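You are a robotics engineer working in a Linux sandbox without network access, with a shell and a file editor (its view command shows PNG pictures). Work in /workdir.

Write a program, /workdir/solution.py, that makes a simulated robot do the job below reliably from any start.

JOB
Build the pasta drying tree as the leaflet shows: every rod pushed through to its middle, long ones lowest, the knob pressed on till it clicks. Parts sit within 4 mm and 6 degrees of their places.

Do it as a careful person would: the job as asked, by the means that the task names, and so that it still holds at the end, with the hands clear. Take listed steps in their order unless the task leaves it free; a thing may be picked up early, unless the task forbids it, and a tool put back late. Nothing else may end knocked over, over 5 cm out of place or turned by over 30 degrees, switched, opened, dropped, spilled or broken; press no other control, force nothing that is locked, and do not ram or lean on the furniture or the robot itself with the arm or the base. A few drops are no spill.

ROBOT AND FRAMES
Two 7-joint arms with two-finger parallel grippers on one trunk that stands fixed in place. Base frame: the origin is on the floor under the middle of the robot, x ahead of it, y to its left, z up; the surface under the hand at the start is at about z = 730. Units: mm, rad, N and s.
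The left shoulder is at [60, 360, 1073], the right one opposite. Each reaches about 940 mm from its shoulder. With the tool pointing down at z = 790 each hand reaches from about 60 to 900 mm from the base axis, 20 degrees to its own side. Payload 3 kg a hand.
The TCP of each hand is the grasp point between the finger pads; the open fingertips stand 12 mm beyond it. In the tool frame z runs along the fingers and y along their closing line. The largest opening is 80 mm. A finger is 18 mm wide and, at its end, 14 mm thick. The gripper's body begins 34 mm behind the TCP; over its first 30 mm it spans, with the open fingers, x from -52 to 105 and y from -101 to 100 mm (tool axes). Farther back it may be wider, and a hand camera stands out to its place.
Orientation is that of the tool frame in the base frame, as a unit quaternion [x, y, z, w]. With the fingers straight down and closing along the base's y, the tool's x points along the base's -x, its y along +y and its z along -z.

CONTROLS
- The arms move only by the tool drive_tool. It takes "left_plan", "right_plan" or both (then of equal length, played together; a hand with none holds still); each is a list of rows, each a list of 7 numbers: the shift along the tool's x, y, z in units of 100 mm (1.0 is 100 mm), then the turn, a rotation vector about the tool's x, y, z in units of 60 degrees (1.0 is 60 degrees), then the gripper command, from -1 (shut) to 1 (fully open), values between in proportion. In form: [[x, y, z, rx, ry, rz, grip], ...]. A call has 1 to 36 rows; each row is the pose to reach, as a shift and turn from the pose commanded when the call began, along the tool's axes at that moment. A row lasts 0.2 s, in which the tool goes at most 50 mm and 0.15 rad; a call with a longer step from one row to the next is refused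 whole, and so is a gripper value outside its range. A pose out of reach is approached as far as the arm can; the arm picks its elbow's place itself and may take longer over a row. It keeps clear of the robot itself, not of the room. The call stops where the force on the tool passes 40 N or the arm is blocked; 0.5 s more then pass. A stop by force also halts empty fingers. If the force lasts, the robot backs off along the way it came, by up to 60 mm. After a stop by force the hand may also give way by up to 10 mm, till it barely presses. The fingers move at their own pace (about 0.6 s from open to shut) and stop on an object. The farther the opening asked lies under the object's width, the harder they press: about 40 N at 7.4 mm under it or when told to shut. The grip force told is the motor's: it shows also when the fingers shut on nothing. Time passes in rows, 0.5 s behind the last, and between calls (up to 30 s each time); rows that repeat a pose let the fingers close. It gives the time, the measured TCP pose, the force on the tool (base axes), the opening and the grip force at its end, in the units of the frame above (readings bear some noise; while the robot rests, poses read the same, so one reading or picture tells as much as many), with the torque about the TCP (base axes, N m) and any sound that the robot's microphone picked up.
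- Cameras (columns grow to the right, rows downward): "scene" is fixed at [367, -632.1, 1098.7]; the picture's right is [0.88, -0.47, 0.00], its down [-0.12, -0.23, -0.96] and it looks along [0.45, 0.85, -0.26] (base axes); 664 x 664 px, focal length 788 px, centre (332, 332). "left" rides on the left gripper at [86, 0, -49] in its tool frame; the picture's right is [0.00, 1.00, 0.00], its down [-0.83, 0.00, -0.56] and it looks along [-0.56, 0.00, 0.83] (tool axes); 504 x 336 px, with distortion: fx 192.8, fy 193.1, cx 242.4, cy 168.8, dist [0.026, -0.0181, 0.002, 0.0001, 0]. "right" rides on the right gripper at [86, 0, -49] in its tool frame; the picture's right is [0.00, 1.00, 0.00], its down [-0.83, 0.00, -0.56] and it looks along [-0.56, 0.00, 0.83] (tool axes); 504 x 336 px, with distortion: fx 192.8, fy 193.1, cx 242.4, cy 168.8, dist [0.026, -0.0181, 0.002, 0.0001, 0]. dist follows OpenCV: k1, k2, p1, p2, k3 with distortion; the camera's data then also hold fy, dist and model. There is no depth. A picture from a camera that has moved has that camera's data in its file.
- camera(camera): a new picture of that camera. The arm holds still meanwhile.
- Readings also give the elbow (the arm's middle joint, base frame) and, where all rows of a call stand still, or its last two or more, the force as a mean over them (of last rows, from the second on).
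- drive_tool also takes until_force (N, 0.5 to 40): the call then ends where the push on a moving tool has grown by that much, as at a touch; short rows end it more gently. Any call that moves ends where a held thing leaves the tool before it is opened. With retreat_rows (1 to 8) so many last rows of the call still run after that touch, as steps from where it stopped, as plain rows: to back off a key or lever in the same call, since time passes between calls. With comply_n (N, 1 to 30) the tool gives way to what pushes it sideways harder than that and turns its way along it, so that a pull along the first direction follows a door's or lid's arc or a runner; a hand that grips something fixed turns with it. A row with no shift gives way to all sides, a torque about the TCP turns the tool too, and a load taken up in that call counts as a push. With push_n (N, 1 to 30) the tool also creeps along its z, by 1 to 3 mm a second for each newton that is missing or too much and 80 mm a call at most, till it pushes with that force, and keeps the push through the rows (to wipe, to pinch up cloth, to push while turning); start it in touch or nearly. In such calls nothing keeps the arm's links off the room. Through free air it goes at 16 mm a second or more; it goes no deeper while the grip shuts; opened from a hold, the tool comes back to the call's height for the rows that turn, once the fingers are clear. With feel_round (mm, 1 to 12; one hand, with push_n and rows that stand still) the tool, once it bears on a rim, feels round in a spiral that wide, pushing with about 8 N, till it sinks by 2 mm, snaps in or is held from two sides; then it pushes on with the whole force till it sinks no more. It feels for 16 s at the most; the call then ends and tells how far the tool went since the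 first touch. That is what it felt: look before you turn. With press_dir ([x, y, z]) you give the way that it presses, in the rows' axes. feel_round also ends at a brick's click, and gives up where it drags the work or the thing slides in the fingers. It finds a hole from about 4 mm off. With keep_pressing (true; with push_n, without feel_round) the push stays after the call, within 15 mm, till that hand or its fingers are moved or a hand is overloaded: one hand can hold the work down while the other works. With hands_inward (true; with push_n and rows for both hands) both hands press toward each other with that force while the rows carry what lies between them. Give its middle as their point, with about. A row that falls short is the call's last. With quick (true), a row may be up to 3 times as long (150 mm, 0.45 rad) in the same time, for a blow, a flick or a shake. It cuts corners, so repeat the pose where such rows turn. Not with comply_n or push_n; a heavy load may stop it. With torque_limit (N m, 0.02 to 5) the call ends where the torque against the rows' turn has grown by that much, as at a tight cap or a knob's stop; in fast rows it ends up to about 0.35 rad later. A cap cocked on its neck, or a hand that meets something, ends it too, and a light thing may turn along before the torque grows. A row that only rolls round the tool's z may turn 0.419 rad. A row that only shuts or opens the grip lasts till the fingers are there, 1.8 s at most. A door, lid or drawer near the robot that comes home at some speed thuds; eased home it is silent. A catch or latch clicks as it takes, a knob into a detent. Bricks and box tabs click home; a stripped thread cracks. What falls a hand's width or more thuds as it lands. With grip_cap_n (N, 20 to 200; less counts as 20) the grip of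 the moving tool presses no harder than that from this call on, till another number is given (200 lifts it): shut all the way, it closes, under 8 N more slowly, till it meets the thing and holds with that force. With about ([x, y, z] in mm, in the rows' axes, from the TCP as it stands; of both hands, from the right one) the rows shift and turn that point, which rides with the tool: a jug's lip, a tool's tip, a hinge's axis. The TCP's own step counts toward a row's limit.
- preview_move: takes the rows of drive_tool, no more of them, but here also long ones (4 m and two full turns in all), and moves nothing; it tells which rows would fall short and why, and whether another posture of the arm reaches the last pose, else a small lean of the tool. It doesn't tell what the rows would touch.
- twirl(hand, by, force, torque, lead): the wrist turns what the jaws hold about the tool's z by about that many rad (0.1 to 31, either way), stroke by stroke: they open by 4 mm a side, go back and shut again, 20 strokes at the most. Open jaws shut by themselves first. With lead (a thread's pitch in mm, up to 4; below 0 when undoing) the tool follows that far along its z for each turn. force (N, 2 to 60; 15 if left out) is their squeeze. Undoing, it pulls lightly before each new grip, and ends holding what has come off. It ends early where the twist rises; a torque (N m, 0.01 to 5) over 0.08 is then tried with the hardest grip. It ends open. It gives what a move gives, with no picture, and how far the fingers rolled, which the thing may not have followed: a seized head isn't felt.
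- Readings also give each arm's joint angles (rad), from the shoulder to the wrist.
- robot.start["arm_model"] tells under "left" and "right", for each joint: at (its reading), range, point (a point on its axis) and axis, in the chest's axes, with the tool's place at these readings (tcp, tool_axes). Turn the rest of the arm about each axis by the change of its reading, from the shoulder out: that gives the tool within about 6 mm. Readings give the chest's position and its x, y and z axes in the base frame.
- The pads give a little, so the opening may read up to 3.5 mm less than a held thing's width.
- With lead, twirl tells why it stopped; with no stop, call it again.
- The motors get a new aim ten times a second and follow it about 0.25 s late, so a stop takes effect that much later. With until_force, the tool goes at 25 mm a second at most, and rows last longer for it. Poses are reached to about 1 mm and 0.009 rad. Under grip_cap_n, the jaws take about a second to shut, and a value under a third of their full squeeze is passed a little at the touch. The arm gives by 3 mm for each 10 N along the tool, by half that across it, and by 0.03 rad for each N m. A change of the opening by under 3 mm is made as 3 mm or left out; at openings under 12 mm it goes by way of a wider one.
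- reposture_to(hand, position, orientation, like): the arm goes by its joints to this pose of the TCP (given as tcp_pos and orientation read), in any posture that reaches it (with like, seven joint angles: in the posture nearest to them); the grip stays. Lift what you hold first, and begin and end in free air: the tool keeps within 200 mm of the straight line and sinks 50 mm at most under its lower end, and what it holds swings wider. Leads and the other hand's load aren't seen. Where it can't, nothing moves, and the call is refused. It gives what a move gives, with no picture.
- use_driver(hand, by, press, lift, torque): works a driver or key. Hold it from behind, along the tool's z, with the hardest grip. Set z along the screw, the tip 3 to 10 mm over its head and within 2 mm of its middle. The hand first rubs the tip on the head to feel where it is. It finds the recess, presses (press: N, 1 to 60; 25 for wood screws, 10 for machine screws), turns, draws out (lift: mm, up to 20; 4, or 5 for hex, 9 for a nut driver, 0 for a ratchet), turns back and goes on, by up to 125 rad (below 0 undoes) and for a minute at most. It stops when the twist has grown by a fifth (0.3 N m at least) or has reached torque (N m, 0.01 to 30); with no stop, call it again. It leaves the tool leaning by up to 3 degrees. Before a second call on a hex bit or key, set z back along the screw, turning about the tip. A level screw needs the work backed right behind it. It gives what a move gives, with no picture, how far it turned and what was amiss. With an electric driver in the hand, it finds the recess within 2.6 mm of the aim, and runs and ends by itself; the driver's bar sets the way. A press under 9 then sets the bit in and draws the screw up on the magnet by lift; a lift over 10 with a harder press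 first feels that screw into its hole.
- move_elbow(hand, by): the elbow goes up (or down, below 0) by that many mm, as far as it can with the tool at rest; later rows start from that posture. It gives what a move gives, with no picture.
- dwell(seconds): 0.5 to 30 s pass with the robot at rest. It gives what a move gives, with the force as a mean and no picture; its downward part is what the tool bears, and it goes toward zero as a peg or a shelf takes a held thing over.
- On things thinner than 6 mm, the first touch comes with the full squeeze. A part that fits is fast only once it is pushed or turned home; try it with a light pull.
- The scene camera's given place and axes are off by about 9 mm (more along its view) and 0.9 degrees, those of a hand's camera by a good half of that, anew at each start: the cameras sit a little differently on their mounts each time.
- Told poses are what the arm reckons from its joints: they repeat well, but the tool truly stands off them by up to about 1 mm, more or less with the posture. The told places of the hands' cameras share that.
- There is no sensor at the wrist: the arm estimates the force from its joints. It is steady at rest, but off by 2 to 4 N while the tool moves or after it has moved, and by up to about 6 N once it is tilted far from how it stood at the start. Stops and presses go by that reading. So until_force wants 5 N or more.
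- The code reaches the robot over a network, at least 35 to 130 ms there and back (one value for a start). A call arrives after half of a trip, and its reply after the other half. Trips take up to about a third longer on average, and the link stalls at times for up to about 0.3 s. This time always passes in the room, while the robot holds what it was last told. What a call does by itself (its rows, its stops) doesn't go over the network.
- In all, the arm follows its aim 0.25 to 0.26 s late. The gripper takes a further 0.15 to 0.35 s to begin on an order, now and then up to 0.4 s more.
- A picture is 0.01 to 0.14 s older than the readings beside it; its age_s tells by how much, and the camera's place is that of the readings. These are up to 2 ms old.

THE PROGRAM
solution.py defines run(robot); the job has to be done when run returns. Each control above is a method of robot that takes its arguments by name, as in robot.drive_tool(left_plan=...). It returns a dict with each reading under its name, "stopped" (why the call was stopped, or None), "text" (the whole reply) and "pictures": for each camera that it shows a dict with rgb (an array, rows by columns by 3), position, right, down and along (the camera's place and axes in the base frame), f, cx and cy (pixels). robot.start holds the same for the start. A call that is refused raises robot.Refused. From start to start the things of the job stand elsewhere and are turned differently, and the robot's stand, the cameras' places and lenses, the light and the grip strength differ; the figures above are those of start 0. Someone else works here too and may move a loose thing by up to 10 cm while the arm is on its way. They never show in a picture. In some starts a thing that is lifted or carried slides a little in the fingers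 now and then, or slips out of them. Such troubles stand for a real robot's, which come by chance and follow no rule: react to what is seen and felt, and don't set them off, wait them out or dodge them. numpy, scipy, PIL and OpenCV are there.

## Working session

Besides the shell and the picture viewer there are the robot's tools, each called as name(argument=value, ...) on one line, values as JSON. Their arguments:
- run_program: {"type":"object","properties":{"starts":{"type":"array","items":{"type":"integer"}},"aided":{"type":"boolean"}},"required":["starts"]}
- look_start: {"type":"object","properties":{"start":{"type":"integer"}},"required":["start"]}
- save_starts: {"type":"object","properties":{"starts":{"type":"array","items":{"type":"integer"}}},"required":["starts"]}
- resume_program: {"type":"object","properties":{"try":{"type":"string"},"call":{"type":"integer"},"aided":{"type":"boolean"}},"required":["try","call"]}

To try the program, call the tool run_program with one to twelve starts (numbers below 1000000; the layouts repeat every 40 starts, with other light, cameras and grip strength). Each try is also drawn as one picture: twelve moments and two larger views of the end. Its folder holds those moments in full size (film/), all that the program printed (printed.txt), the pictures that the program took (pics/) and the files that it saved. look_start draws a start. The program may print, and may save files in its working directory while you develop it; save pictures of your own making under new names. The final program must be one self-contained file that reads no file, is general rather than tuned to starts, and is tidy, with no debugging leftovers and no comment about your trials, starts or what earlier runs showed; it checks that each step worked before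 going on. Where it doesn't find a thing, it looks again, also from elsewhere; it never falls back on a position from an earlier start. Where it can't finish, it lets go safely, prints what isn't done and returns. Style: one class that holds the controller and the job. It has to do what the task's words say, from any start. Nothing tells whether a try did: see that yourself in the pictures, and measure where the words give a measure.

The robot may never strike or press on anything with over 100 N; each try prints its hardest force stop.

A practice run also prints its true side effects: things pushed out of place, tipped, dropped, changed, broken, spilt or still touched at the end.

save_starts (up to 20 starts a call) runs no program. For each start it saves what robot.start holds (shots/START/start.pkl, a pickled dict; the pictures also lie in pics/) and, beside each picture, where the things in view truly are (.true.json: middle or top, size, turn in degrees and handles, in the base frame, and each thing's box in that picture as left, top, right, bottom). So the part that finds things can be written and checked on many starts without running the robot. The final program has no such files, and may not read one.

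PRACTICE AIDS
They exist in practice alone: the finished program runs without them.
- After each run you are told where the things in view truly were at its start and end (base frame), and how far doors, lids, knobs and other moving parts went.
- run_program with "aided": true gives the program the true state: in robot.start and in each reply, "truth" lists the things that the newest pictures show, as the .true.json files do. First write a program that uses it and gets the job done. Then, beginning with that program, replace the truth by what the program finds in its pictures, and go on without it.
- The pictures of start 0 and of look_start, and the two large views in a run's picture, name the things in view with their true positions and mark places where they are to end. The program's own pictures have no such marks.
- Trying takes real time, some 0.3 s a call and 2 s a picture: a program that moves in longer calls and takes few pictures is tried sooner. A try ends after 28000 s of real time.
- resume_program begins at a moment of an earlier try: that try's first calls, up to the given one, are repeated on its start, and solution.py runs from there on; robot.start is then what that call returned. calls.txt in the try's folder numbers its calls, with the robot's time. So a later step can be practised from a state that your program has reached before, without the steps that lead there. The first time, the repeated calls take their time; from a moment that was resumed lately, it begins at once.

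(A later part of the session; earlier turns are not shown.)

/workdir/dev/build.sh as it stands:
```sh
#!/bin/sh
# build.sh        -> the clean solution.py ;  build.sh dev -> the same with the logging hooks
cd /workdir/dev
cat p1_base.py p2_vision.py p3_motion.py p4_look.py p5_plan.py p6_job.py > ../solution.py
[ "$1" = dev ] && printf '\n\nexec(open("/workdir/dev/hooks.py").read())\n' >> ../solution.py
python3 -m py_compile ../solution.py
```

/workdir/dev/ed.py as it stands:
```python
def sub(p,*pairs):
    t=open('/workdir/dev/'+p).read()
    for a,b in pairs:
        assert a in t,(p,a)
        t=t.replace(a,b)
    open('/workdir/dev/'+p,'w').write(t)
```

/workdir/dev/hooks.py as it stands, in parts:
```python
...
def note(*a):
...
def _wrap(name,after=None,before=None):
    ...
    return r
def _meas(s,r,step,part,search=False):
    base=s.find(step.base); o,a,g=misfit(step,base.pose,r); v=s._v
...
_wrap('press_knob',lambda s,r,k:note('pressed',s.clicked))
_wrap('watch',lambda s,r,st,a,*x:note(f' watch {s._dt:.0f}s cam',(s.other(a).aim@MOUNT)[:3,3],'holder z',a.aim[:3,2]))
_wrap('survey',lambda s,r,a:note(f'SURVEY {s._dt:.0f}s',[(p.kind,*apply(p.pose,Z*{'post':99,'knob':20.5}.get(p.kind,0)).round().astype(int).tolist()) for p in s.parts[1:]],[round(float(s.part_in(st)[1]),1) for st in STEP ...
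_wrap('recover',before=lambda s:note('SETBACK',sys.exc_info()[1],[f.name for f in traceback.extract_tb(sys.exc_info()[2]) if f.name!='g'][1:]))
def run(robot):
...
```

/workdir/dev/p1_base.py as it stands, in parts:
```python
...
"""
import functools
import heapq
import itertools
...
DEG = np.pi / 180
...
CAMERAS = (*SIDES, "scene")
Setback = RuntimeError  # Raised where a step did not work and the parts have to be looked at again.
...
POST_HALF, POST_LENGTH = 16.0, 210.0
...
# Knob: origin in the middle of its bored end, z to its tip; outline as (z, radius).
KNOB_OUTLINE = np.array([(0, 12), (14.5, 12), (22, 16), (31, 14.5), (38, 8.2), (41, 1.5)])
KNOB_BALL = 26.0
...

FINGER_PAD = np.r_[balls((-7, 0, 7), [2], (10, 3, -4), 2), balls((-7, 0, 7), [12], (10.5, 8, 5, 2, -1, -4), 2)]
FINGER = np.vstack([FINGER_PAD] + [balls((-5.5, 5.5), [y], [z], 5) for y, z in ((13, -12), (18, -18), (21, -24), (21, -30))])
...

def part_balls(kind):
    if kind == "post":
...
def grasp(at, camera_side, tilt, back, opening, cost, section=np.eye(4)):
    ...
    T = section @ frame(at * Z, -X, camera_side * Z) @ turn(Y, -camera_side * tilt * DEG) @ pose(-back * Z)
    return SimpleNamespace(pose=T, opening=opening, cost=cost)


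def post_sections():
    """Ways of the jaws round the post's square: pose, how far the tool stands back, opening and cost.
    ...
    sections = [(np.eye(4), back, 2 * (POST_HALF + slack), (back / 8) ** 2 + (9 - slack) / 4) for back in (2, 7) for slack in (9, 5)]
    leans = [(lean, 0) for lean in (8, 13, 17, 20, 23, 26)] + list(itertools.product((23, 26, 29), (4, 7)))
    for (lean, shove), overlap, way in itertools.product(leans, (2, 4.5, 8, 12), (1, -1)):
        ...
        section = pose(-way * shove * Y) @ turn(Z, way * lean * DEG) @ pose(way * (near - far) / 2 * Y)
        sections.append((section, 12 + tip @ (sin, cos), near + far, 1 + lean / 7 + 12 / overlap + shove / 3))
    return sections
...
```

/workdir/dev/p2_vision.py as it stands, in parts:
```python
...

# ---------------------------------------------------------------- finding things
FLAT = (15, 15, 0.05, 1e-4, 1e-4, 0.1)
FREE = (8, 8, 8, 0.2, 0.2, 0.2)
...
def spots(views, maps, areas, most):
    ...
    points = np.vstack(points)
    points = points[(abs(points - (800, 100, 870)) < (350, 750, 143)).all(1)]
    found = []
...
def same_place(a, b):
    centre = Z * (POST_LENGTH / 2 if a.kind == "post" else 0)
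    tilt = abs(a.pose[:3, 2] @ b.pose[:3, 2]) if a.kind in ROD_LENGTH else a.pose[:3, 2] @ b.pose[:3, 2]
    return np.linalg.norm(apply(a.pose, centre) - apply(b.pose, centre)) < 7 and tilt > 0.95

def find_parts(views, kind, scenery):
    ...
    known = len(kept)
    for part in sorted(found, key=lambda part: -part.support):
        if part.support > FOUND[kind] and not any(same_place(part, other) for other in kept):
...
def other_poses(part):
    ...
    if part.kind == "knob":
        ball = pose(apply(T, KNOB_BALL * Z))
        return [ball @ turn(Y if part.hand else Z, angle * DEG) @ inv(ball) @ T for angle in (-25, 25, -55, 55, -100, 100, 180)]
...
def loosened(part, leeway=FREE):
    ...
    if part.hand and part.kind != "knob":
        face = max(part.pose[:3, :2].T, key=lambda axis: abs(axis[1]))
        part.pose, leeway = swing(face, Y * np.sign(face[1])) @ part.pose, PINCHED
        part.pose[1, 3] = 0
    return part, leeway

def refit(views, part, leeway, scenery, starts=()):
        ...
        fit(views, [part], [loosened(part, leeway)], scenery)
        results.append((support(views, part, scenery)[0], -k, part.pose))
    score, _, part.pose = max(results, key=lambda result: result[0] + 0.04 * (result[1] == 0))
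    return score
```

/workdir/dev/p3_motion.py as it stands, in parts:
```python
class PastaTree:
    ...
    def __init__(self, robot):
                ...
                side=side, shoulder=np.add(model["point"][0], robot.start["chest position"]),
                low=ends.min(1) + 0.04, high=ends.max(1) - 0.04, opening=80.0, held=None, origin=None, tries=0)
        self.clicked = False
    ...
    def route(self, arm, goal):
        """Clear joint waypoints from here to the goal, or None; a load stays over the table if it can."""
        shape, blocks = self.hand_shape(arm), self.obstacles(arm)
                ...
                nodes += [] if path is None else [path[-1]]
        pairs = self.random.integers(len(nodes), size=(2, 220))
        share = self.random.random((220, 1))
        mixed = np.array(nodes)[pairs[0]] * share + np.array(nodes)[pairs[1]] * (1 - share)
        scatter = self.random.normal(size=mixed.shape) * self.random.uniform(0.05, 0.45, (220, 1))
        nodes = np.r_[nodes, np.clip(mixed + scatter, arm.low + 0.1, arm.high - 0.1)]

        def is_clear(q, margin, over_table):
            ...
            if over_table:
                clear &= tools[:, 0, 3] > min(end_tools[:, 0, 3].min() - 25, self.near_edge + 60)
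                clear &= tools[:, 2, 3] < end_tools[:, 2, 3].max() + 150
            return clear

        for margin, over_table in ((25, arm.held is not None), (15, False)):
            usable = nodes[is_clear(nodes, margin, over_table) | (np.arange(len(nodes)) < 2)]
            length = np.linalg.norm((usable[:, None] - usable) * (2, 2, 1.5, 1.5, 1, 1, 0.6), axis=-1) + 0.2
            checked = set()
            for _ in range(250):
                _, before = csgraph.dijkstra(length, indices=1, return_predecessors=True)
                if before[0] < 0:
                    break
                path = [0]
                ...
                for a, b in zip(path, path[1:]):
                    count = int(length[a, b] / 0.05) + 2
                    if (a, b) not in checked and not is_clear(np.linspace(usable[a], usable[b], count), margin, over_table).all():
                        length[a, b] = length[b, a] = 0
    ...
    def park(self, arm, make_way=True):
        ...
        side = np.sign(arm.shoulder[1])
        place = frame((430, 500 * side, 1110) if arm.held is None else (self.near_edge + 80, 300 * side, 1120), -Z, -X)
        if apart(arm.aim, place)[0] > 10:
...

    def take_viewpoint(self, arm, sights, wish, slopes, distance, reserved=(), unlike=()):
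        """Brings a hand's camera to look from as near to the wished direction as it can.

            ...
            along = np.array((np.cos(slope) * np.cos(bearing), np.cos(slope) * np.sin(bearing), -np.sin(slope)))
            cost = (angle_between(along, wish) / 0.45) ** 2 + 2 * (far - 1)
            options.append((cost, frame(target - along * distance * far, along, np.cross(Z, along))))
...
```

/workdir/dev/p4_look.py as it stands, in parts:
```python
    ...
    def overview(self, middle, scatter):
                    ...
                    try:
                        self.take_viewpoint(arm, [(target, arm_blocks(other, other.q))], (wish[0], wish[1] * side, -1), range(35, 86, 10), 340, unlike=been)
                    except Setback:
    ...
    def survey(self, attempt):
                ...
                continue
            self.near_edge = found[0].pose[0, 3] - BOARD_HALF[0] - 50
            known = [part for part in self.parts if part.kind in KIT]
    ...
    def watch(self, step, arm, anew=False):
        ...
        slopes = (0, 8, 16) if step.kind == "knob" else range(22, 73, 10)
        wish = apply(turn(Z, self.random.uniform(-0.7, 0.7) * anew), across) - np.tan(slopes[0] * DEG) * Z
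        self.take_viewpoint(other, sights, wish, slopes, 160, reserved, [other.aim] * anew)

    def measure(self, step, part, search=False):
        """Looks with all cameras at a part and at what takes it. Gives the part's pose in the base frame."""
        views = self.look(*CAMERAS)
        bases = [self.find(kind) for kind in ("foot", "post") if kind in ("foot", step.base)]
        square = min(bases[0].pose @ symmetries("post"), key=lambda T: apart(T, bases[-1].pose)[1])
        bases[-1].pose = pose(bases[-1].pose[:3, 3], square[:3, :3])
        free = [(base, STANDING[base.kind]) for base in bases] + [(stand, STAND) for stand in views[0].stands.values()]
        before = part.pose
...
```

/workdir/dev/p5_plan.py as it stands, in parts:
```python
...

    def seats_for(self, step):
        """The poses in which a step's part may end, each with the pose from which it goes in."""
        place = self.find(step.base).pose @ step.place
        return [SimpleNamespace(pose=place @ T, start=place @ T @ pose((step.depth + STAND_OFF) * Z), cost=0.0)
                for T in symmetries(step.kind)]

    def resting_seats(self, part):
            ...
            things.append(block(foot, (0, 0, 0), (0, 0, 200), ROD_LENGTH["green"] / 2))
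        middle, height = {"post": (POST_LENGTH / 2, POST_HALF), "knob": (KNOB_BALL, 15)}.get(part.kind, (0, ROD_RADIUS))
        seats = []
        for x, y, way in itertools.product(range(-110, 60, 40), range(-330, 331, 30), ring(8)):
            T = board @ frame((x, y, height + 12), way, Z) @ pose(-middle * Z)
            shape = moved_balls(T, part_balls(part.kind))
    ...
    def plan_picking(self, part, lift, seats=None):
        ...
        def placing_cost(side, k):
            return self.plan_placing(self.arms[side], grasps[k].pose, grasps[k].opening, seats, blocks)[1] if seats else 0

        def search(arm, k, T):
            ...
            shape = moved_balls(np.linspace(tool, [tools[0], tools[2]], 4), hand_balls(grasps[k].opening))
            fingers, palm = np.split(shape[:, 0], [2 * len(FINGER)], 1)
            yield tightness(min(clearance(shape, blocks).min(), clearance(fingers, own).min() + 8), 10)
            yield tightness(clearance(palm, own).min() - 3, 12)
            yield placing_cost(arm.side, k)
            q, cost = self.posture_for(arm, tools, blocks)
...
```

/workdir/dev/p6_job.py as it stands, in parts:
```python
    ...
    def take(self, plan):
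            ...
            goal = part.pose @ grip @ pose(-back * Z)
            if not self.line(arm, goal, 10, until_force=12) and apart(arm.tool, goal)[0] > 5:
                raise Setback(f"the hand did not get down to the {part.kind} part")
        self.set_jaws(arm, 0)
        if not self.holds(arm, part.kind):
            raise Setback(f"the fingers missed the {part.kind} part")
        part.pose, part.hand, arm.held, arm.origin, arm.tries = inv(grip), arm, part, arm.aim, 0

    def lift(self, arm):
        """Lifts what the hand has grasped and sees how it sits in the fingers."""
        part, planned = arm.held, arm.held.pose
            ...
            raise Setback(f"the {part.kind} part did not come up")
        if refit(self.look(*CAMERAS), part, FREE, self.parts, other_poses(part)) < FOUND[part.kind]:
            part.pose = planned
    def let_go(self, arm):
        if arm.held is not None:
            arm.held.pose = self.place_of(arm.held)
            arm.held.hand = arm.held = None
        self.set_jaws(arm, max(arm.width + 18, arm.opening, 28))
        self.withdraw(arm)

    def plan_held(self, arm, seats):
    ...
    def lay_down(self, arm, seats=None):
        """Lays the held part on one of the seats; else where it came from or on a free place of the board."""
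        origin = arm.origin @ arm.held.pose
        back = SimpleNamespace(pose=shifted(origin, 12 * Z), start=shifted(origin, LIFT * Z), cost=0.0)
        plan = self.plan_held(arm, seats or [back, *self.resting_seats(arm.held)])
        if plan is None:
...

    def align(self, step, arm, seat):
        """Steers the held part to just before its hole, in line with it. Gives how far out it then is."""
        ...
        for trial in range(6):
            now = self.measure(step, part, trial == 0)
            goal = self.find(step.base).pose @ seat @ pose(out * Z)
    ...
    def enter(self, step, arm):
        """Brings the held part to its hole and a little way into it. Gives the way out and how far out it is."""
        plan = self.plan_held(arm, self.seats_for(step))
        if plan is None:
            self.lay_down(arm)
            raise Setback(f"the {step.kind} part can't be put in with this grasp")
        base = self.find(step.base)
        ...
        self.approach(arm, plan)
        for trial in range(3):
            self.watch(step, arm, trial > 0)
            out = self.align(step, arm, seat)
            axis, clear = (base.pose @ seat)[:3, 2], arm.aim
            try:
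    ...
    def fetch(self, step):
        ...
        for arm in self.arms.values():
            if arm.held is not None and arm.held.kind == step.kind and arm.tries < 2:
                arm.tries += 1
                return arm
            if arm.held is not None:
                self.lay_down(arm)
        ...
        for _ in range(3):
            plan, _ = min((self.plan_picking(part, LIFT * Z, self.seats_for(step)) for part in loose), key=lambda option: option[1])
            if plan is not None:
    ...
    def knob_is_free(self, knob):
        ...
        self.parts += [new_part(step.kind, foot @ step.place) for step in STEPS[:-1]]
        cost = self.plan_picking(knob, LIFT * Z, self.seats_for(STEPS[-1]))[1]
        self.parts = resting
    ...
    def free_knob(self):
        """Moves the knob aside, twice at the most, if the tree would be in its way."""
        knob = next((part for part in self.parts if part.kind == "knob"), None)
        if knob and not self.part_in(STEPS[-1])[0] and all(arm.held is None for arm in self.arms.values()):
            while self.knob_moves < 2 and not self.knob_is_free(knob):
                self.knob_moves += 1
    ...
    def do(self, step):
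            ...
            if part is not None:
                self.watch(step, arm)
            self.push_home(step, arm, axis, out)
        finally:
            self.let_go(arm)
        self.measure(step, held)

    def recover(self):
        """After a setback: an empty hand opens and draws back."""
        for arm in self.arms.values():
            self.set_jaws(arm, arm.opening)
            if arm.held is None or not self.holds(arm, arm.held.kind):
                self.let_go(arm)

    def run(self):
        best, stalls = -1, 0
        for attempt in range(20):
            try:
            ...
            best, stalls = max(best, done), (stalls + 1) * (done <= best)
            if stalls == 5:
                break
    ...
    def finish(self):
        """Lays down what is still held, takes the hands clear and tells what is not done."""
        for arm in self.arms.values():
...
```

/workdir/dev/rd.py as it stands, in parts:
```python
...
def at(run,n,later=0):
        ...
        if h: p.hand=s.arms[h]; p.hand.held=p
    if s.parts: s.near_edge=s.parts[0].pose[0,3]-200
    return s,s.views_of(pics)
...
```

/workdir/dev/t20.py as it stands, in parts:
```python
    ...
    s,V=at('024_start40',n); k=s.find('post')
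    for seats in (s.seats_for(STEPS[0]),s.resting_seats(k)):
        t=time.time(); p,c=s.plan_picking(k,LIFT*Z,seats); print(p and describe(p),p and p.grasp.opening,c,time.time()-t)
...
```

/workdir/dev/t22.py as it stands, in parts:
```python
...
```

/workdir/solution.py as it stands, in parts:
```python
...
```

View /workdir/dev/v/m.png

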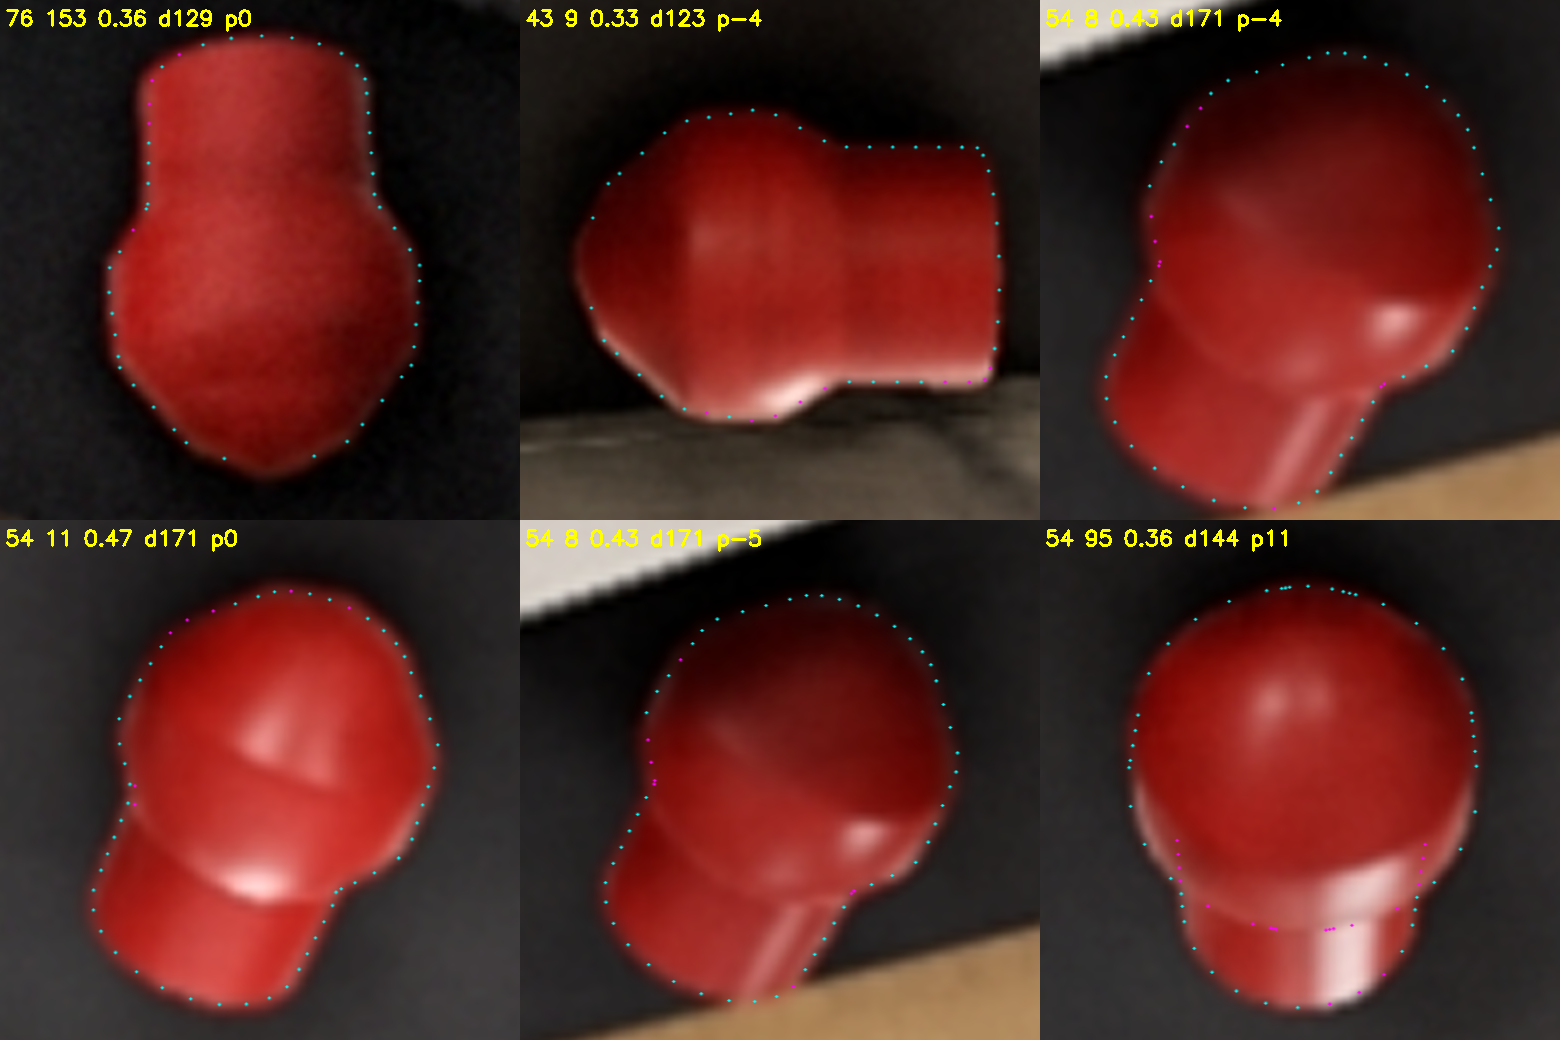

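```bash
cd /workdir/dev
python3 - <<'E'
from ed import sub
sub('p1_base.py',
("balls((-7, 0, 7), [12], (10.5, 8, 5, 2, -1, -4), 2)]","balls((-7, 0, 7), [13.3], (10.5, 8, 5, 2, -1, -4), 2)]"),
("list(itertools.product((23, 26, 29), (4, 7)))","list(itertools.product((23, 26, 29), (4, 7, 10)))"),
("1 + lean / 7 + 12 / overlap + shove / 3))","1 + lean / 7 + 12 / overlap + shove / 5))"),
("KNOB_OUTLINE = np.array([(0, 12), (14.5, 12), (22, 16), (31, 14.5), (38, 8.2), (41, 1.5)])","KNOB_OUTLINE = np.array([(0, 12.1), (14, 12.1), (22, 15.8), (30, 15.1), (38, 8.3), (41.2, 1.5)])"),
('''def post_sections():''','''def squared(T):
    """The pose of a rod or the post in the tool's frame once the pads have set it square between them."""
    face = max(T[:3, :2].T, key=lambda axis: abs(axis[1]))
    nearest = pose(T[:3, 3] - T[:3, 2] * (T[:3, 2] @ T[:3, 3]))
    T = nearest @ swing(face, Y * np.sign(face[1])) @ inv(nearest) @ T
    return shifted(T, -T[1, 3] * Y)


def post_sections():'''),
("    return SimpleNamespace(pose=T, opening=opening, cost=cost)","    return SimpleNamespace(pose=T, opening=opening, cost=cost)"),
)
sub('p2_vision.py',
("(abs(points - (800, 100, 870)) < (350, 750, 143))","(abs(points - (750, 100, 870)) < (400, 850, 143))"),
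('''        face = max(part.pose[:3, :2].T, key=lambda axis: abs(axis[1]))
        part.pose, leeway = swing(face, Y * np.sign(face[1])) @ part.pose, PINCHED
        part.pose[1, 3] = 0
''','''        part.pose, leeway = squared(part.pose), PINCHED
'''),
('''# ---------------------------------------------------------------- finding things
''','''def credit(views, part):
    """A factor for choosing among poses: a knob's neck has to look red where it stands out from the ball."""
    total, count = 2.0, 2
    for view in views if part.kind == "knob" else ():
        T, eye = end_of(chain_of(part, view)), end_of(view.chain)[:3, 3]
        neck = apply(T, ring(8) * 8 + 3 * Z)
        pixels, seen = project(view, neck)
        seen &= ~hidden(eye, neck, view.screens)
        seen &= np.linalg.norm(np.cross(apply(T, KNOB_BALL * Z) - eye, unit(neck - eye)), axis=1) > 16
        total, count = total + seen @ read(view.tones, pixels[None])[0, :, TONES.index("red")], count + seen.sum()
    return 0.3 + 0.7 * total / count


# ---------------------------------------------------------------- finding things
'''),
("sorted(found, key=lambda part: -part.support)","sorted(found, key=lambda part: -part.support * credit(views, part))"),
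('''        results.append((support(views, part, scenery)[0], -k, part.pose))
    score, _, part.pose = max(results, key=lambda result: result[0] + 0.04 * (result[1] == 0))
''','''        score = support(views, part, scenery)[0]
        results.append((score * credit(views, part) + 0.04 * (k == 0), score, part.pose))
    _, score, part.pose = max(results, key=lambda result: result[0])
'''),
)
sub('p3_motion.py',
("opening=80.0, held=None, origin=None, tries=0)","opening=80.0, held=None, origin=None)"),
('''        """Clear joint waypoints from here to the goal, or None; a load stays over the table if it can."""''',
 '''        """Clear joint waypoints from here to the goal, or None; a load stays low and over the board if it can."""'''),
('''        pairs = self.random.integers(len(nodes), size=(2, 220))
        share = self.random.random((220, 1))
        mixed = np.array(nodes)[pairs[0]] * share + np.array(nodes)[pairs[1]] * (1 - share)
        scatter = self.random.normal(size=mixed.shape) * self.random.uniform(0.05, 0.45, (220, 1))
        nodes = np.r_[nodes, np.clip(mixed + scatter, arm.low + 0.1, arm.high - 0.1)]
''','''        pairs = np.array(nodes)[self.random.integers(len(nodes), size=(2, 200))]
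        mixed = pairs[0] + (pairs[1] - pairs[0]) * self.random.random((200, 1))
        mixed += self.random.normal(size=mixed.shape) * self.random.uniform(0.05, 0.45, (200, 1))
        direct = np.linspace(arm.q, goal, 160)
        aside = np.linalg.pinv(jacobian(link_poses(arm.shoulder, direct)))[..., :3] @ self.random.normal(0, 0.22, (160, 3, 1))
        nodes = np.r_[nodes, np.clip(np.r_[mixed, direct + aside[..., 0]], arm.low + 0.1, arm.high - 0.1)]
        load = Z * 0 if arm.held is None else moved_balls(arm.held.pose, part_balls(arm.held.kind))[:, :3].mean(0)
        end_loads = end_tools[:, :3] @ np.r_[load, 1]
'''),
('''                clear &= tools[:, 0, 3] > min(end_tools[:, 0, 3].min() - 25, self.near_edge + 60)
                clear &= tools[:, 2, 3] < end_tools[:, 2, 3].max() + 150
''','''                x, _, z = (tools[:, :3] @ np.r_[load, 1]).T
                clear &= (x > min(end_loads[:, 0].min() - 25, self.near_edge)) & (z < end_loads[:, 2].max() + 130)
'''),
('''            checked = set()
''','''            if arm.held is not None:
                loads = link_poses(arm.shoulder, usable)[:, 7, :3] @ np.r_[load, 1]
                risk = (np.maximum(loads[:, 2] - BOARD_Z, 80) / 150) ** 2 + (np.maximum(self.near_edge + 60 - loads[:, 0], 0) / 60) ** 2
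                length += cdist(loads, loads) * (risk[:, None] + risk) / 400
            checked = set()
'''),
("                    count = int(length[a, b] / 0.05) + 2\n","                    count = int(np.linalg.norm(usable[a] - usable[b]) / 0.03) + 3\n"),
("(self.near_edge + 80, 300 * side, 1120)","(self.near_edge + 60, 300 * side, 1120)"),
("def take_viewpoint(self, arm, sights, wish, slopes","def take_viewpoint(self, arm, sights, wishes, slopes"),
("as near to the wished direction as it can","as near to one of the wished directions as it can"),
("cost = (angle_between(along, wish) / 0.45) ** 2","cost = (min(angle_between(along, wish) for wish in wishes) / 0.45) ** 2"),
)
sub('p4_look.py',
("(wish[0], wish[1] * side, -1), range","[(wish[0], wish[1] * side, -1)], range"),
("self.near_edge = found[0].pose[0, 3] - BOARD_HALF[0] - 50","self.near_edge = found[0].pose[0, 3] - BOARD_HALF[0]"),
('''        wish = apply(turn(Z, self.random.uniform(-0.7, 0.7) * anew), across) - np.tan(slopes[0] * DEG) * Z
        self.take_viewpoint(other, sights, wish, slopes, 160, reserved, [other.aim] * anew)
''','''        wishes = [across]
        if anew:
            last = unit((target - apply(other.aim, MOUNT[:3, 3])) * (1, 1, 0))
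            wishes = [apply(turn(Z, side * (0.7 if step.kind in ROD_LENGTH else 1.4)), last) for side in (1, -1)]
        self.take_viewpoint(other, sights, wishes - np.tan(slopes[0] * DEG) * Z, slopes, 160, reserved)
'''),
('''    def measure(self, step, part, search=False):
        """Looks with all cameras at a part and at what takes it. Gives the part's pose in the base frame."""
        views = self.look(*CAMERAS)
''','''    def measure(self, step, part, search=False, earlier=()):
        """Looks with all cameras at a part and at what takes it. Gives the part's pose in the base frame."""
        views = [*self.look(*CAMERAS), *earlier]
'''),
("[(stand, STAND) for stand in views[0].stands.values()]","[(stand, STAND) for view in views[:1] + list(earlier) for stand in view.stands.values()]"),
)
sub('p5_plan.py',
('''            return self.plan_placing(self.arms[side], grasps[k].pose, grasps[k].opening, seats, blocks)[1] if seats else 0''',
'''            grip = inv(squared(inv(grasps[k].pose))) if part.kind == "post" else grasps[k].pose
            return self.plan_placing(self.arms[side], grip, grasps[k].opening, seats, blocks)[1] if seats else 0'''),
("clearance(fingers, own).min() + 8), 10)","clearance(fingers, own).min() + 14), 10)"),
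)
sub('p6_job.py',
('''            if not self.line(arm, goal, 10, until_force=12) and apart(arm.tool, goal)[0] > 5:
                raise''','''            if not self.line(arm, goal, 10, until_force=20 if part.kind == "post" else 12) and apart(arm.tool, goal)[0] > 5:
                plan.grasp.cost += 3
                raise'''),
('''        if not self.holds(arm, part.kind):
            raise Setback(f"the fingers missed''','''        if not self.holds(arm, part.kind):
            plan.grasp.cost += 3
            raise Setback(f"the fingers missed'''),
('''        part.pose, part.hand, arm.held, arm.origin, arm.tries = inv(grip), arm, part, arm.aim, 0
''','''        part.pose, part.hand, arm.held, arm.origin = inv(grip), arm, part, arm.aim
        loosened(part)
'''),
('''        """Lifts what the hand has grasped and sees how it sits in the fingers."""''','''        """Lifts what the hand has grasped and sees how a rod or the post sits in the fingers."""'''),
("        if refit(self.look(*CAMERAS), part, FREE, self.parts, other_poses(part)) < FOUND[part.kind]:","        if part.kind != \"knob\" and refit(self.look(*CAMERAS), part, FREE, self.parts, other_poses(part)) < SEEN[part.kind]:"),
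('''        """Lays the held part on one of the seats; else where it came from or on a free place of the board."""''',
 '''        """Lays the held part on one of the seats; else on a free place of the board, or a rod where it came from."""'''),
("start=shifted(origin, LIFT * Z), cost=0.0)\n","start=shifted(origin, LIFT * Z), cost=12 * (arm.held.kind not in ROD_LENGTH))\n"),
("def align(self, step, arm, seat):","def align(self, step, arm, seat, earlier):"),
("now = self.measure(step, part, trial == 0)","now = self.measure(step, part, trial == 0, earlier)"),
('''            self.lay_down(arm)
            raise Setback(f"the {step.kind} part can't be put in''','''            raise Setback(f"the {step.kind} part can't be put in'''),
('''        for trial in range(3):
            self.watch(step, arm, trial > 0)
            out = self.align(step, arm, seat)
''','''        self.watch(step, arm)
        for trial in range(3):
            earlier = []
            if trial or step.kind == "knob":
                earlier = self.look(self.other(arm).side)
                self.watch(step, arm, anew=True)
            out = self.align(step, arm, seat, earlier)
'''),
('''            if arm.held is not None and arm.held.kind == step.kind and arm.tries < 2:
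                arm.tries += 1
                return arm
''',''),
('''"""Moves the knob aside, twice at the most, if''','''"""Moves the knob aside if'''),
("self.knob_moves < 2","self.knob_moves < 4"),
('''        """After a setback: an empty hand opens and draws back."""
        for arm in self.arms.values():
            self.set_jaws(arm, arm.opening)
            if arm.held is None or not self.holds(arm, arm.held.kind):
                self.let_go(arm)
''','''        """After a setback: an empty hand opens and draws back, and a loaded one lays its part down."""
        for arm in sorted(self.arms.values(), key=lambda arm: arm.held is not None):
            self.set_jaws(arm, arm.opening)
            if arm.held is not None and self.holds(arm, arm.held.kind):
                with contextlib.suppress(Setback):
                    self.lay_down(arm)
                self.set_jaws(arm, arm.opening)
                if arm.held is None or self.holds(arm, arm.held.kind):
                    continue
            self.let_go(arm)
'''),
("for attempt in range(20):","for attempt in range(30):"),
("if stalls == 5:","if stalls == 7:"),
('''            try:
                if arm.held is not None:
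                    self.lay_down(arm)
                self.park(arm)
''','''            if arm.held is not None:
                self.line(arm, shifted(arm.aim, (TABLE_Z - arm.aim[2, 3]) * Z), 10, until_force=6)
                self.let_go(arm)
            try:
                self.park(arm)
'''),
('''"""Lays down what is still held, takes''','''"""Lowers and lets go what is still held, takes'''),
)
sub('p1_base.py',("import functools\n","import contextlib\nimport functools\n"))
sub('rd.py',("s.parts[0].pose[0,3]-200","s.parts[0].pose[0,3]-150"))
sub('hooks.py',("def _meas(s,r,step,part,search=False):","def _meas(s,r,step,part,*a):"),("lambda s,r,st,a,*x:","lambda s,r,st,a,**x:"),
("_wrap('recover'","""def _rt(s,r,arm,goal):
    if arm.held is not None: note(f' route {s._dt:.0f}s',None if r is None else [(T@arm.held.pose)[:3,3].round().astype(int).tolist() for T in link_poses(arm.shoulder,np.r_[[arm.q],r])[:,7]])
_wrap('route',_rt)
_wrap('recover'"""))
E
python3 t22.py 025_start54 97 | head -3; python3 t20.py | head -16; cat > t21.py <<'E'
from rd import *
import re
for run in ('026_start40','025_start54'):
  for n in re.findall(r'took.*\n.*refit#(\d+) \w+ held',open(f'/workdir/runs/{run}/log.txt').read()):
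    s,V=at(run,int(n),1); arm=[a for a in s.arms.values() if a.held]
    if not arm: continue
    arm=arm[0]; step=[st for st in STEPS if st.kind==arm.held.kind and not s.part_in(st)[0]][0]
    plan=s.plan_held(arm,s.seats_for(step))
    if plan is None: continue
    s.other(arm).q=s.posture_for(s.other(arm),[frame((430,500*np.sign(s.other(arm).shoulder[1]),1110),-Z,-X)],[])[0]
    t=time.time(); W=s.route(arm,plan.q)
    print(n,step.kind,'%.1fs'%(time.time()-t),None if W is None else [apply(T@arm.held.pose,Z*{'post':99}.get(step.kind,0)).round().astype(int).tolist() for T in link_poses(arm.shoulder,np.r_[[arm.q],W])[:,7]])
E
python3 t21.py
```

```text
46 8 [ 0.09  0.42 -0.59] 0.31 ['0.40/41', '0.13/33', '0.00/0']
12 4 [ 1.58 -0.03 -0.37] 0.36 ['0.36/41', '0.28/31', '0.00/0']
71 6 [ 0.4  -0.3  -1.37] 0.28 ['0.33/55', '0.14/34', '0.00/0']
l at62 tilt-0 cam+1 lean-30 back13 q4 0.58 42.982656410598416 27.670010294476693 4.695468187332153
l at40 tilt-0 cam+1 lean-30 back10 q4 0.60 44.368429039230335 24.53236671213141 4.444958686828613
l at62 tilt-0 cam+1 lean-30 back10 q4 0.52 44.368429039230335 26.989473504872763 4.050415277481079
l at40 tilt-0 cam+1 lean-30 back10 q4 0.62 44.368429039230335 24.09210334172938 4.382016658782959
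l at62 tilt-0 cam+1 lean-30 back10 q4 0.51 44.368429039230335 27.165435032669013 4.055455684661865
l at40 tilt-0 cam+1 lean-30 back10 q4 0.61 44.368429039230335 24.361965296950707 4.373310565948486
69
gap which own at tilt cam lean open strain
[[  2.93   1.    -7.28  40.    -0.    -1.    30.    42.98   6.43  15.67]
 [  2.9    1.    -7.28  18.    -0.    -1.    30.    42.98   5.16  17.32]
 [  2.55   1.    -4.28  18.    -0.    -1.    30.    42.98   3.79  16.72]
 [  2.13   1.    -4.28  40.    -0.    -1.    30.    42.98   4.21  15.07]
 [  1.72   1.    -4.28  62.    -0.    -1.    30.    42.98   5.13  13.9 ]
 [  1.37   1.    -1.33  18.    -0.    -1.    27.    41.8    4.57  15.69]
 [  1.03   1.    -1.33  40.    -0.    -1.    27.    41.8    5.37  14.04]
 [  0.39   1.    -7.28  18.    -0.    -1.    30.    44.37   6.72  13.99]
37 post 2.2s [[933, 276, 802], [874, 280, 907], [815, 232, 948], [758, 198, 923]]
55 post 2.7s [[742, 513, 813], [739, 347, 915], [758, 197, 923]]
64 green 12.6s None
74 green 0.4s [[773, -78, 815], [650, 99, 807], [583, 152, 832], [584, 187, 875]]
84 yellow 15.0s None
95 yellow 1.6s [[777, -157, 813], [653, -18, 812], [607, 52, 850], [604, 188, 919]]
108 red 14.0s None
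148 red 0.8s [[518, -56, 789], [613, 11, 828], [609, 75, 889], [624, 189, 964]]
157 knob 0.9s [[684, 389, 815], [680, 279, 949], [713, 263, 992], [757, 197, 1023]]
23 post 1.5s [[896, 195, 807], [860, 99, 889], [837, 104, 899], [793, 120, 926], [785, 131, 923]]
31 green 0.2s [[809, -143, 814], [801, -43, 852]]
41 green 0.6s [[799, -23, 815], [682, 11, 829], [606, 96, 830], [612, 116, 875]]
53 yellow 0.2s [[817, -222, 816], [798, -23, 896]]
64 yellow 1.2s [[806, -103, 816], [668, -29, 811], [639, -34, 811], [632, 119, 919]]
76 red 0.5s [[812, -183, 814], [799, -17, 942], [797, -3, 940]]
86 red 0.7s [[802, -63, 815], [675, -23, 804], [663, 37, 917], [651, 120, 962]]
96 knob 2.2s [[683, 299, 798], [713, 303, 870], [742, 251, 953], [793, 172, 1024], [786, 131, 1022]]
114 knob 3.1s [[693, 303, 827], [699, 271, 916], [728, 203, 1012], [785, 130, 1023]]
```

```bash
cd /workdir/dev && python3 - <<'E'
from ed import sub
sub('p5_plan.py',('''            fingers, palm = np.split(shape[:, 0], [2 * len(FINGER)], 1)
            yield tightness(min(clearance(shape, blocks).min(), clearance(fingers, own).min() + 14), 10)
            yield tightness(clearance(palm, own).min() - 3, 12)
''','''            yield tightness(clearance(shape, blocks).min(), 10)
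            yield tightness(clearance(moved_balls(tool, PALM), own) - 3, 12)
'''))
E
cat > t24.py <<'E'
from rd import *
for n in (64,84,108):
    s,V=at('026_start40',n,1); arm=[a for a in s.arms.values() if a.held][0]; step=[st for st in STEPS if st.kind==arm.held.kind and not s.part_in(st)[0]][0]
    plan=s.plan_held(arm,s.seats_for(step)); print(arm.side,arm.q,plan.q,arm.aim[:3,3],plan.tools[0][:3,3],plan.tools[0][:3,2])
    print(s.room(arm,np.array([arm.q,plan.q]),s.hand_shape(arm),s.obstacles(arm)))
E
python3 t24.py; grep -n -A3 "plan green" ../runs/026_start40/log.txt | cut -c1-150 | head; grep -c "" ../runs/026_start40/calls.txt
```

```text
left [-0.53  0.73  0.05  1.75  0.24  0.45 -0.76] [ 0.27  0.71 -0.1   1.6  -0.25  0.88  1.87] [685.71  37.36 816.95] [743.35 451.57 855.19] [ 0.02 -0.26 -0.97]
[44.86 28.  ]
left [-0.45  0.86 -0.16  1.5   0.49  0.62 -0.97] [ 0.23  0.64 -0.09  1.61 -0.27  0.94  1.84] [690.23 -42.47 817.07] [743.78 431.55 897.84] [ 0.02 -0.27 -0.96]
[44.02 28.  ]
left [-0.47  0.79 -0.07  1.63  0.39  0.53 -0.89] [ 0.27  0.57 -0.16  1.61 -0.22  1.    1.77] [687.83  -2.66 817.05] [745.22 410.62 941.7 ] [ 0.02 -0.27 -0.96]
[49.73 28.  ]
63: 466.5 plan green left at81 tilt15 cam+1 lean0 op28 c0.9 0s at [685.6  37.3 762.2]
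64: 466.5 plan green right at82 tilt15 cam+1 lean0 op28 c1.2 0s at [691.7 -82.5 764.5]
65- 482.6  refit#62 green  s=0.42 n=340 moved [-0.  -0.2  0.3] [-0.1 -0.1  0. ]
66- 486.1  refit#63 green  s=0.43 n=287 moved [-0.1  0.1 -0.4] [0. 0. 0.]
67- 490.2  took w 9.2 err [-0.2 -0.  -0.3]
--
79: 538.1 plan green right at82 tilt15 cam+1 lean0 op28 c1.2 0s at [691.7 -82.5 764.5]
80- 547.2  refit#72 green  s=0.44 n=293 moved [-0.6  0.7 -1.1] [0.  0.1 0. ]
81- 550.0  refit#73 green  s=0.47 n=240 moved [ 0.6 -0.   0.3] [-0.1  0.3 -0. ]
82- 554.2  took w 9.0 err [0.5 1.  0.1]
752
```

```bash
cd /workdir/dev && python3 - <<'E'
from ed import sub
sub('p3_motion.py',('''        for margin, over_table in ((25, arm.held is not None), (15, False)):
            usable = nodes[is_clear(nodes, margin, over_table) | (np.arange(len(nodes)) < 2)]
            length = np.linalg.norm((usable[:, None] - usable) * (2, 2, 1.5, 1.5, 1, 1, 0.6), axis=-1) + 0.2
            if arm.held is not None:
                loads = link_poses(arm.shoulder, usable)[:, 7, :3] @ np.r_[load, 1]
                risk = (np.maximum(loads[:, 2] - BOARD_Z, 80) / 150) ** 2 + (np.maximum(self.near_edge + 60 - loads[:, 0], 0) / 60) ** 2
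                length += cdist(loads, loads) * (risk[:, None] + risk) / 400
''','''        for margin, care in [(25, 0), (15, 0)] if arm.held is None else [(25, 1), (22, 0.1), (15, 0)]:
            usable = nodes[is_clear(nodes, margin, care) | (np.arange(len(nodes)) < 2)]
            loads = link_poses(arm.shoulder, usable)[:, 7, :3] @ load
            risk = (np.maximum(loads[:, 2] - BOARD_Z, 80) / 150) ** 2 + (np.maximum(self.near_edge + 60 - loads[:, 0], 0) / 60) ** 2
            length = np.linalg.norm((usable[:, None] - usable) * (2, 2, 1.5, 1.5, 1, 1, 0.6), axis=-1) + 0.2
            length += care * cdist(loads, loads) * (risk[:, None] + risk) / 400
'''),
("count), margin, over_table).all()","count), margin, care).all()"),
("        load = Z * 0 if arm.held is None else moved_balls(arm.held.pose, part_balls(arm.held.kind))[:, :3].mean(0)\n        end_loads = end_tools[:, :3] @ np.r_[load, 1]\n",
 "        load = np.r_[0 * Z if arm.held is None else middle_of(arm.held.kind, arm.held.pose), 1]\n        end_loads = end_tools[:, :3] @ load\n"),
("(tools[:, :3] @ np.r_[load, 1]).T","(tools[:, :3] @ load).T"),
("for _ in range(250):","for _ in range(150 if care else 400):"),
)
sub('p1_base.py',('''def part_balls(kind):''','''def middle_of(kind, T):
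    return apply(T, {"post": POST_LENGTH / 2, "knob": KNOB_BALL}.get(kind, 0) * Z)


def part_balls(kind):'''))
sub('p2_vision.py',('''    centre = Z * (POST_LENGTH / 2 if a.kind == "post" else 0)
''',''),("np.linalg.norm(apply(a.pose, centre) - apply(b.pose, centre)) < 7","np.linalg.norm(middle_of(a.kind, a.pose) - middle_of(b.kind, b.pose)) < 7"),
("ball = pose(apply(T, KNOB_BALL * Z))","ball = pose(middle_of(\"knob\", T))"))
sub('p5_plan.py',('''    def seats_for(self, step):
        """The poses in which a step's part may end, each with the pose from which it goes in."""
        place = self.find(step.base).pose @ step.place
        return [SimpleNamespace(pose=place @ T, start=place @ T @ pose((step.depth + STAND_OFF) * Z), cost=0.0)
                for T in symmetries(step.kind)]
''','''    def seats_for(self, step, part):
        """The poses in which a step's part may end, each with the pose from which it goes in; a long way costs more."""
        ends = self.find(step.base).pose @ step.place @ symmetries(step.kind)
        starts = ends @ pose((step.depth + STAND_OFF) * Z)
        ways = np.linalg.norm((starts - self.place_of(part))[:, :3, 3], axis=1)
        return [SimpleNamespace(pose=end, start=start, cost=(way - ways.min()) / 130) for end, start, way in zip(ends, starts, ways)]
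'''),
('''        middle, height = {"post": (POST_LENGTH / 2, POST_HALF), "knob": (KNOB_BALL, 15)}.get(part.kind, (0, ROD_RADIUS))
''','''        middle, height = middle_of(part.kind, np.eye(4)), {"post": POST_HALF, "knob": 15}.get(part.kind, ROD_RADIUS)
'''),("@ pose(-middle * Z)","@ pose(-middle)"))
sub('p6_job.py',("self.plan_held(arm, self.seats_for(step))","self.plan_held(arm, self.seats_for(step, arm.held))"),
("self.plan_picking(part, LIFT * Z, self.seats_for(step))","self.plan_picking(part, LIFT * Z, self.seats_for(step, part))"),
("self.seats_for(STEPS[-1])","self.seats_for(STEPS[-1], knob)"))
E
sed -i 's/s.seats_for(step))/s.seats_for(step,arm.held))/' t21.py t24.py; sed -i 's/s.seats_for(STEPS\[0\])/s.seats_for(STEPS[0],k)/' t20.py; sed -i 's/s.seats_for(step)/s.seats_for(step,part)/' t8.py; sed -i 's/s.seats_for(STEPS\[0\])/s.seats_for(STEPS[0],post[0])/' t18.py; python3 t21.py | cut -c1-160; python3 t8.py "range(0,40,3)" 1,2,5,6 | cut -c1-330
```

```text
37 post 2.4s [[933, 276, 802], [874, 280, 907], [815, 232, 948], [758, 198, 923]]
55 post 2.7s [[742, 513, 813], [739, 347, 915], [758, 197, 923]]
64 green 9.6s [[766, 43, 815], [738, -54, 909], [708, -38, 853], [766, 23, 853]]
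74 green 0.4s [[773, -78, 815], [650, 99, 807], [583, 152, 832], [584, 187, 875]]
84 yellow 1.0s [[770, -37, 815], [689, -39, 877], [766, 43, 897]]
95 yellow 1.5s [[777, -157, 813], [653, -18, 812], [607, 52, 850], [604, 188, 919]]
108 red 1.5s [[768, 3, 814], [681, -14, 894], [765, 63, 941]]
148 red 0.7s [[518, -56, 789], [613, 11, 828], [609, 75, 889], [624, 189, 964]]
157 knob 1.0s [[684, 389, 815], [680, 279, 949], [713, 263, 992], [757, 197, 1023]]
23 post 1.4s [[896, 195, 807], [860, 99, 889], [837, 104, 899], [793, 120, 926], [785, 131, 923]]
31 green 0.2s [[809, -143, 814], [801, -43, 852]]
41 green 0.6s [[799, -23, 815], [682, 11, 829], [606, 96, 830], [612, 116, 875]]
53 yellow 0.2s [[817, -222, 816], [798, -23, 896]]
64 yellow 1.2s [[806, -103, 816], [668, -29, 811], [639, -34, 811], [632, 119, 919]]
76 red 0.5s [[812, -183, 814], [799, -17, 942], [797, -3, 940]]
86 red 0.6s [[802, -63, 815], [675, -23, 804], [663, 37, 917], [651, 120, 962]]
96 knob 1.8s [[683, 299, 798], [713, 303, 870], [742, 251, 953], [793, 172, 1024], [786, 131, 1022]]
114 knob 2.9s [[693, 303, 827], [699, 271, 916], [728, 203, 1012], [785, 130, 1023]]
0 1: r at81 tilt15 cam+1 lean0 back3 q4 1.50 >az31 dn57 c1.2/0.1 0s | 2: r at81 tilt15 cam+1 lean0 back3 q4 1.78 >az65 dn57 c1.2/0.0 0s | 5: r at82 tilt15 cam+1 lean0 back6 q4 1.85 >az31 dn57 c1.1/0.0 0s | 6: r at82 tilt15 cam+1 lean0 back6 q4 1.62 >az65 dn57 c1.1/0.0 0s
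3 1: r at81 tilt15 cam+1 lean0 back3 q4 1.92 >az52 dn69 c1.0/0.0 0s | 2: r at81 tilt15 cam+1 lean0 back3 q4 2.03 >az50 dn69 c1.1/0.0 0s | 5: r at81 tilt15 cam+1 lean0 back3 q4 1.97 >az52 dn69 c0.9/0.0 0s | 6: r at81 tilt15 cam+1 lean0 back3 q4 2.04 >az50 dn69 c0.8/0.0 0s
6 1: r at81 tilt15 cam+1 lean0 back3 q4 1.66 >az49 dn69 c1.1/0.0 0s | 2: r at81 tilt15 cam+1 lean0 back3 q4 1.87 >az64 dn57 c1.1/0.0 0s | 5: r at81 tilt15 cam+1 lean0 back3 q4 1.75 >az49 dn69 c1.0/0.0 0s | 6: r at81 tilt15 cam+1 lean0 back3 q4 1.92 >az64 dn57 c1.0/0.0 0s
9 1: r at81 tilt15 cam+1 lean0 back3 q4 2.00 >az91 dn75 c1.1/0.0 0s | 2: r at81 tilt15 cam+1 lean0 back3 q4 2.14 >az45 dn69 c1.1/0.0 0s | 5: r at81 tilt15 cam+1 lean0 back3 q4 2.17 >az47 dn69 c1.0/0.0 0s | 6: r at81 tilt15 cam+1 lean0 back3 q4 2.06 >az45 dn69 c1.0/0.0 0s
12 1: r at81 tilt15 cam+1 lean-0 back3 q4 2.07 >az89 dn75 c1.2/0.0 0s | 2: r at81 tilt15 cam+1 lean-0 back3 q4 1.94 >az43 dn69 c1.0/0.0 0s | 5: r at81 tilt15 cam+1 lean-0 back3 q4 2.09 >az89 dn75 c0.8/0.0 0s | 6: r at81 tilt15 cam+1 lean-0 back3 q4 2.00 >az43 dn69 c0.9/0.0 0s
15 1: r at81 tilt15 cam+1 lean-0 back3 q4 1.88 >az44 dn69 c1.1/0.0 0s | 2: r at81 tilt15 cam+1 lean-0 back3 q4 1.65 >az60 dn57 c1.1/0.0 0s | 5: r at82 tilt15 cam+1 lean-0 back6 q4 1.75 >az44 dn69 c0.8/0.0 0s | 6: r at82 tilt15 cam+1 lean-0 back6 q4 1.94 >az60 dn57 c0.8/0.0 0s
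18 1: r at81 tilt15 cam+1 lean0 back3 q4 2.09 >az48 dn69 c1.1/0.0 0s | 2: r at81 tilt15 cam+1 lean0 back3 q4 1.94 >az46 dn69 c1.1/0.0 0s | 5: r at82 tilt15 cam+1 lean0 back6 q4 2.01 >az48 dn69 c0.9/0.0 0s | 6: r at82 tilt15 cam+1 lean0 back6 q4 2.12 >az46 dn69 c0.8/0.0 0s
21 1: r at97 tilt15 cam+1 lean-0 back3 q4 2.16 >az87 dn75 c1.5/0.0 0s | 2: r at81 tilt15 cam+1 lean-0 back3 q4 1.90 >az41 dn69 c1.5/0.0 1s | 5: r at81 tilt15 cam+1 lean-0 back3 q4 1.98 >az43 dn69 c1.5/0.0 0s | 6: r at81 tilt6 cam+1 lean0 back6 q4 0.98 >az65 dn74 c2.0/0.0 0s
24 1: r at81 tilt15 cam+1 lean-0 back3 q4 2.18 >az87 dn75 c1.1/0.0 0s | 2: r at81 tilt15 cam+1 lean-0 back3 q4 2.03 >az41 dn69 c1.1/0.0 0s | 5: r at81 tilt15 cam+1 lean-0 back3 q4 2.09 >az43 dn69 c1.0/0.0 0s | 6: r at81 tilt15 cam+1 lean-0 back3 q4 2.21 >az41 dn69 c1.1/0.0 0s
27 1: r at81 tilt15 cam+1 lean-0 back3 q4 2.22 >az87 dn75 c1.1/0.0 0s | 2: r at81 tilt15 cam+1 lean-0 back3 q4 2.05 >az41 dn69 c1.1/0.0 0s | 5: r at82 tilt15 cam+1 lean-0 back6 q4 2.12 >az87 dn75 c0.9/0.0 0s | 6: r at82 tilt15 cam+1 lean-0 back6 q4 2.26 >az41 dn69 c0.7/0.0 0s
30 1: r at97 tilt15 cam+1 lean-0 back3 q4 2.08 >az45 dn69 c1.5/0.0 0s | 2: r at97 tilt15 cam+1 lean-0 back3 q4 1.89 >az43 dn69 c1.5/0.1 0s | 5: r at81 tilt15 cam+1 lean-0 back3 q4 1.91 >az45 dn69 c2.3/0.0 0s | 6: r at81 tilt15 cam+1 lean-0 back3 q4 2.07 >az43 dn69 c2.3/0.0 0s
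33 1: r at81 tilt15 cam+1 lean0 back3 q4 2.01 >az50 dn69 c1.3/0.0 0s | 2: r at81 tilt15 cam+1 lean0 back3 q4 1.85 >az48 dn69 c1.1/0.0 0s | 5: r at81 tilt15 cam+1 lean0 back3 q4 1.92 >az50 dn69 c1.1/0.0 0s | 6: r at81 tilt15 cam+1 lean0 back3 q4 2.05 >az48 dn69 c1.4/0.0 0s
36 1: r at81 tilt15 cam+1 lean0 back3 q4 1.85 >az32 dn57 c1.9/0.1 1s | 2: l at97 tilt15 cam+1 lean0 back3 q4 1.89 >az66 dn57 c1.6/0.1 1s | 5: r at81 tilt15 cam+1 lean0 back3 q4 1.69 >az32 dn57 c1.6/0.0 0s | 6: r at81 tilt15 cam+1 lean0 back3 q4 1.91 >az66 dn57 c2.0/0.1 0s
39 1: r at81 tilt15 cam+1 lean-0 back3 q4 2.15 >az43 dn69 c1.1/0.0 0s | 2: r at81 tilt15 cam+1 lean-0 back3 q4 1.95 >az41 dn69 c1.1/0.0 0s | 5: r at81 tilt15 cam+1 lean-0 back3 q4 2.03 >az43 dn69 c1.0/0.0 0s | 6: r at82 tilt15 cam+1 lean-0 back6 q4 2.21 >az41 dn69 c0.9/0.0 0s
```

```bash
cd /workdir && dev/build.sh dev
```

```text
(no output)
```

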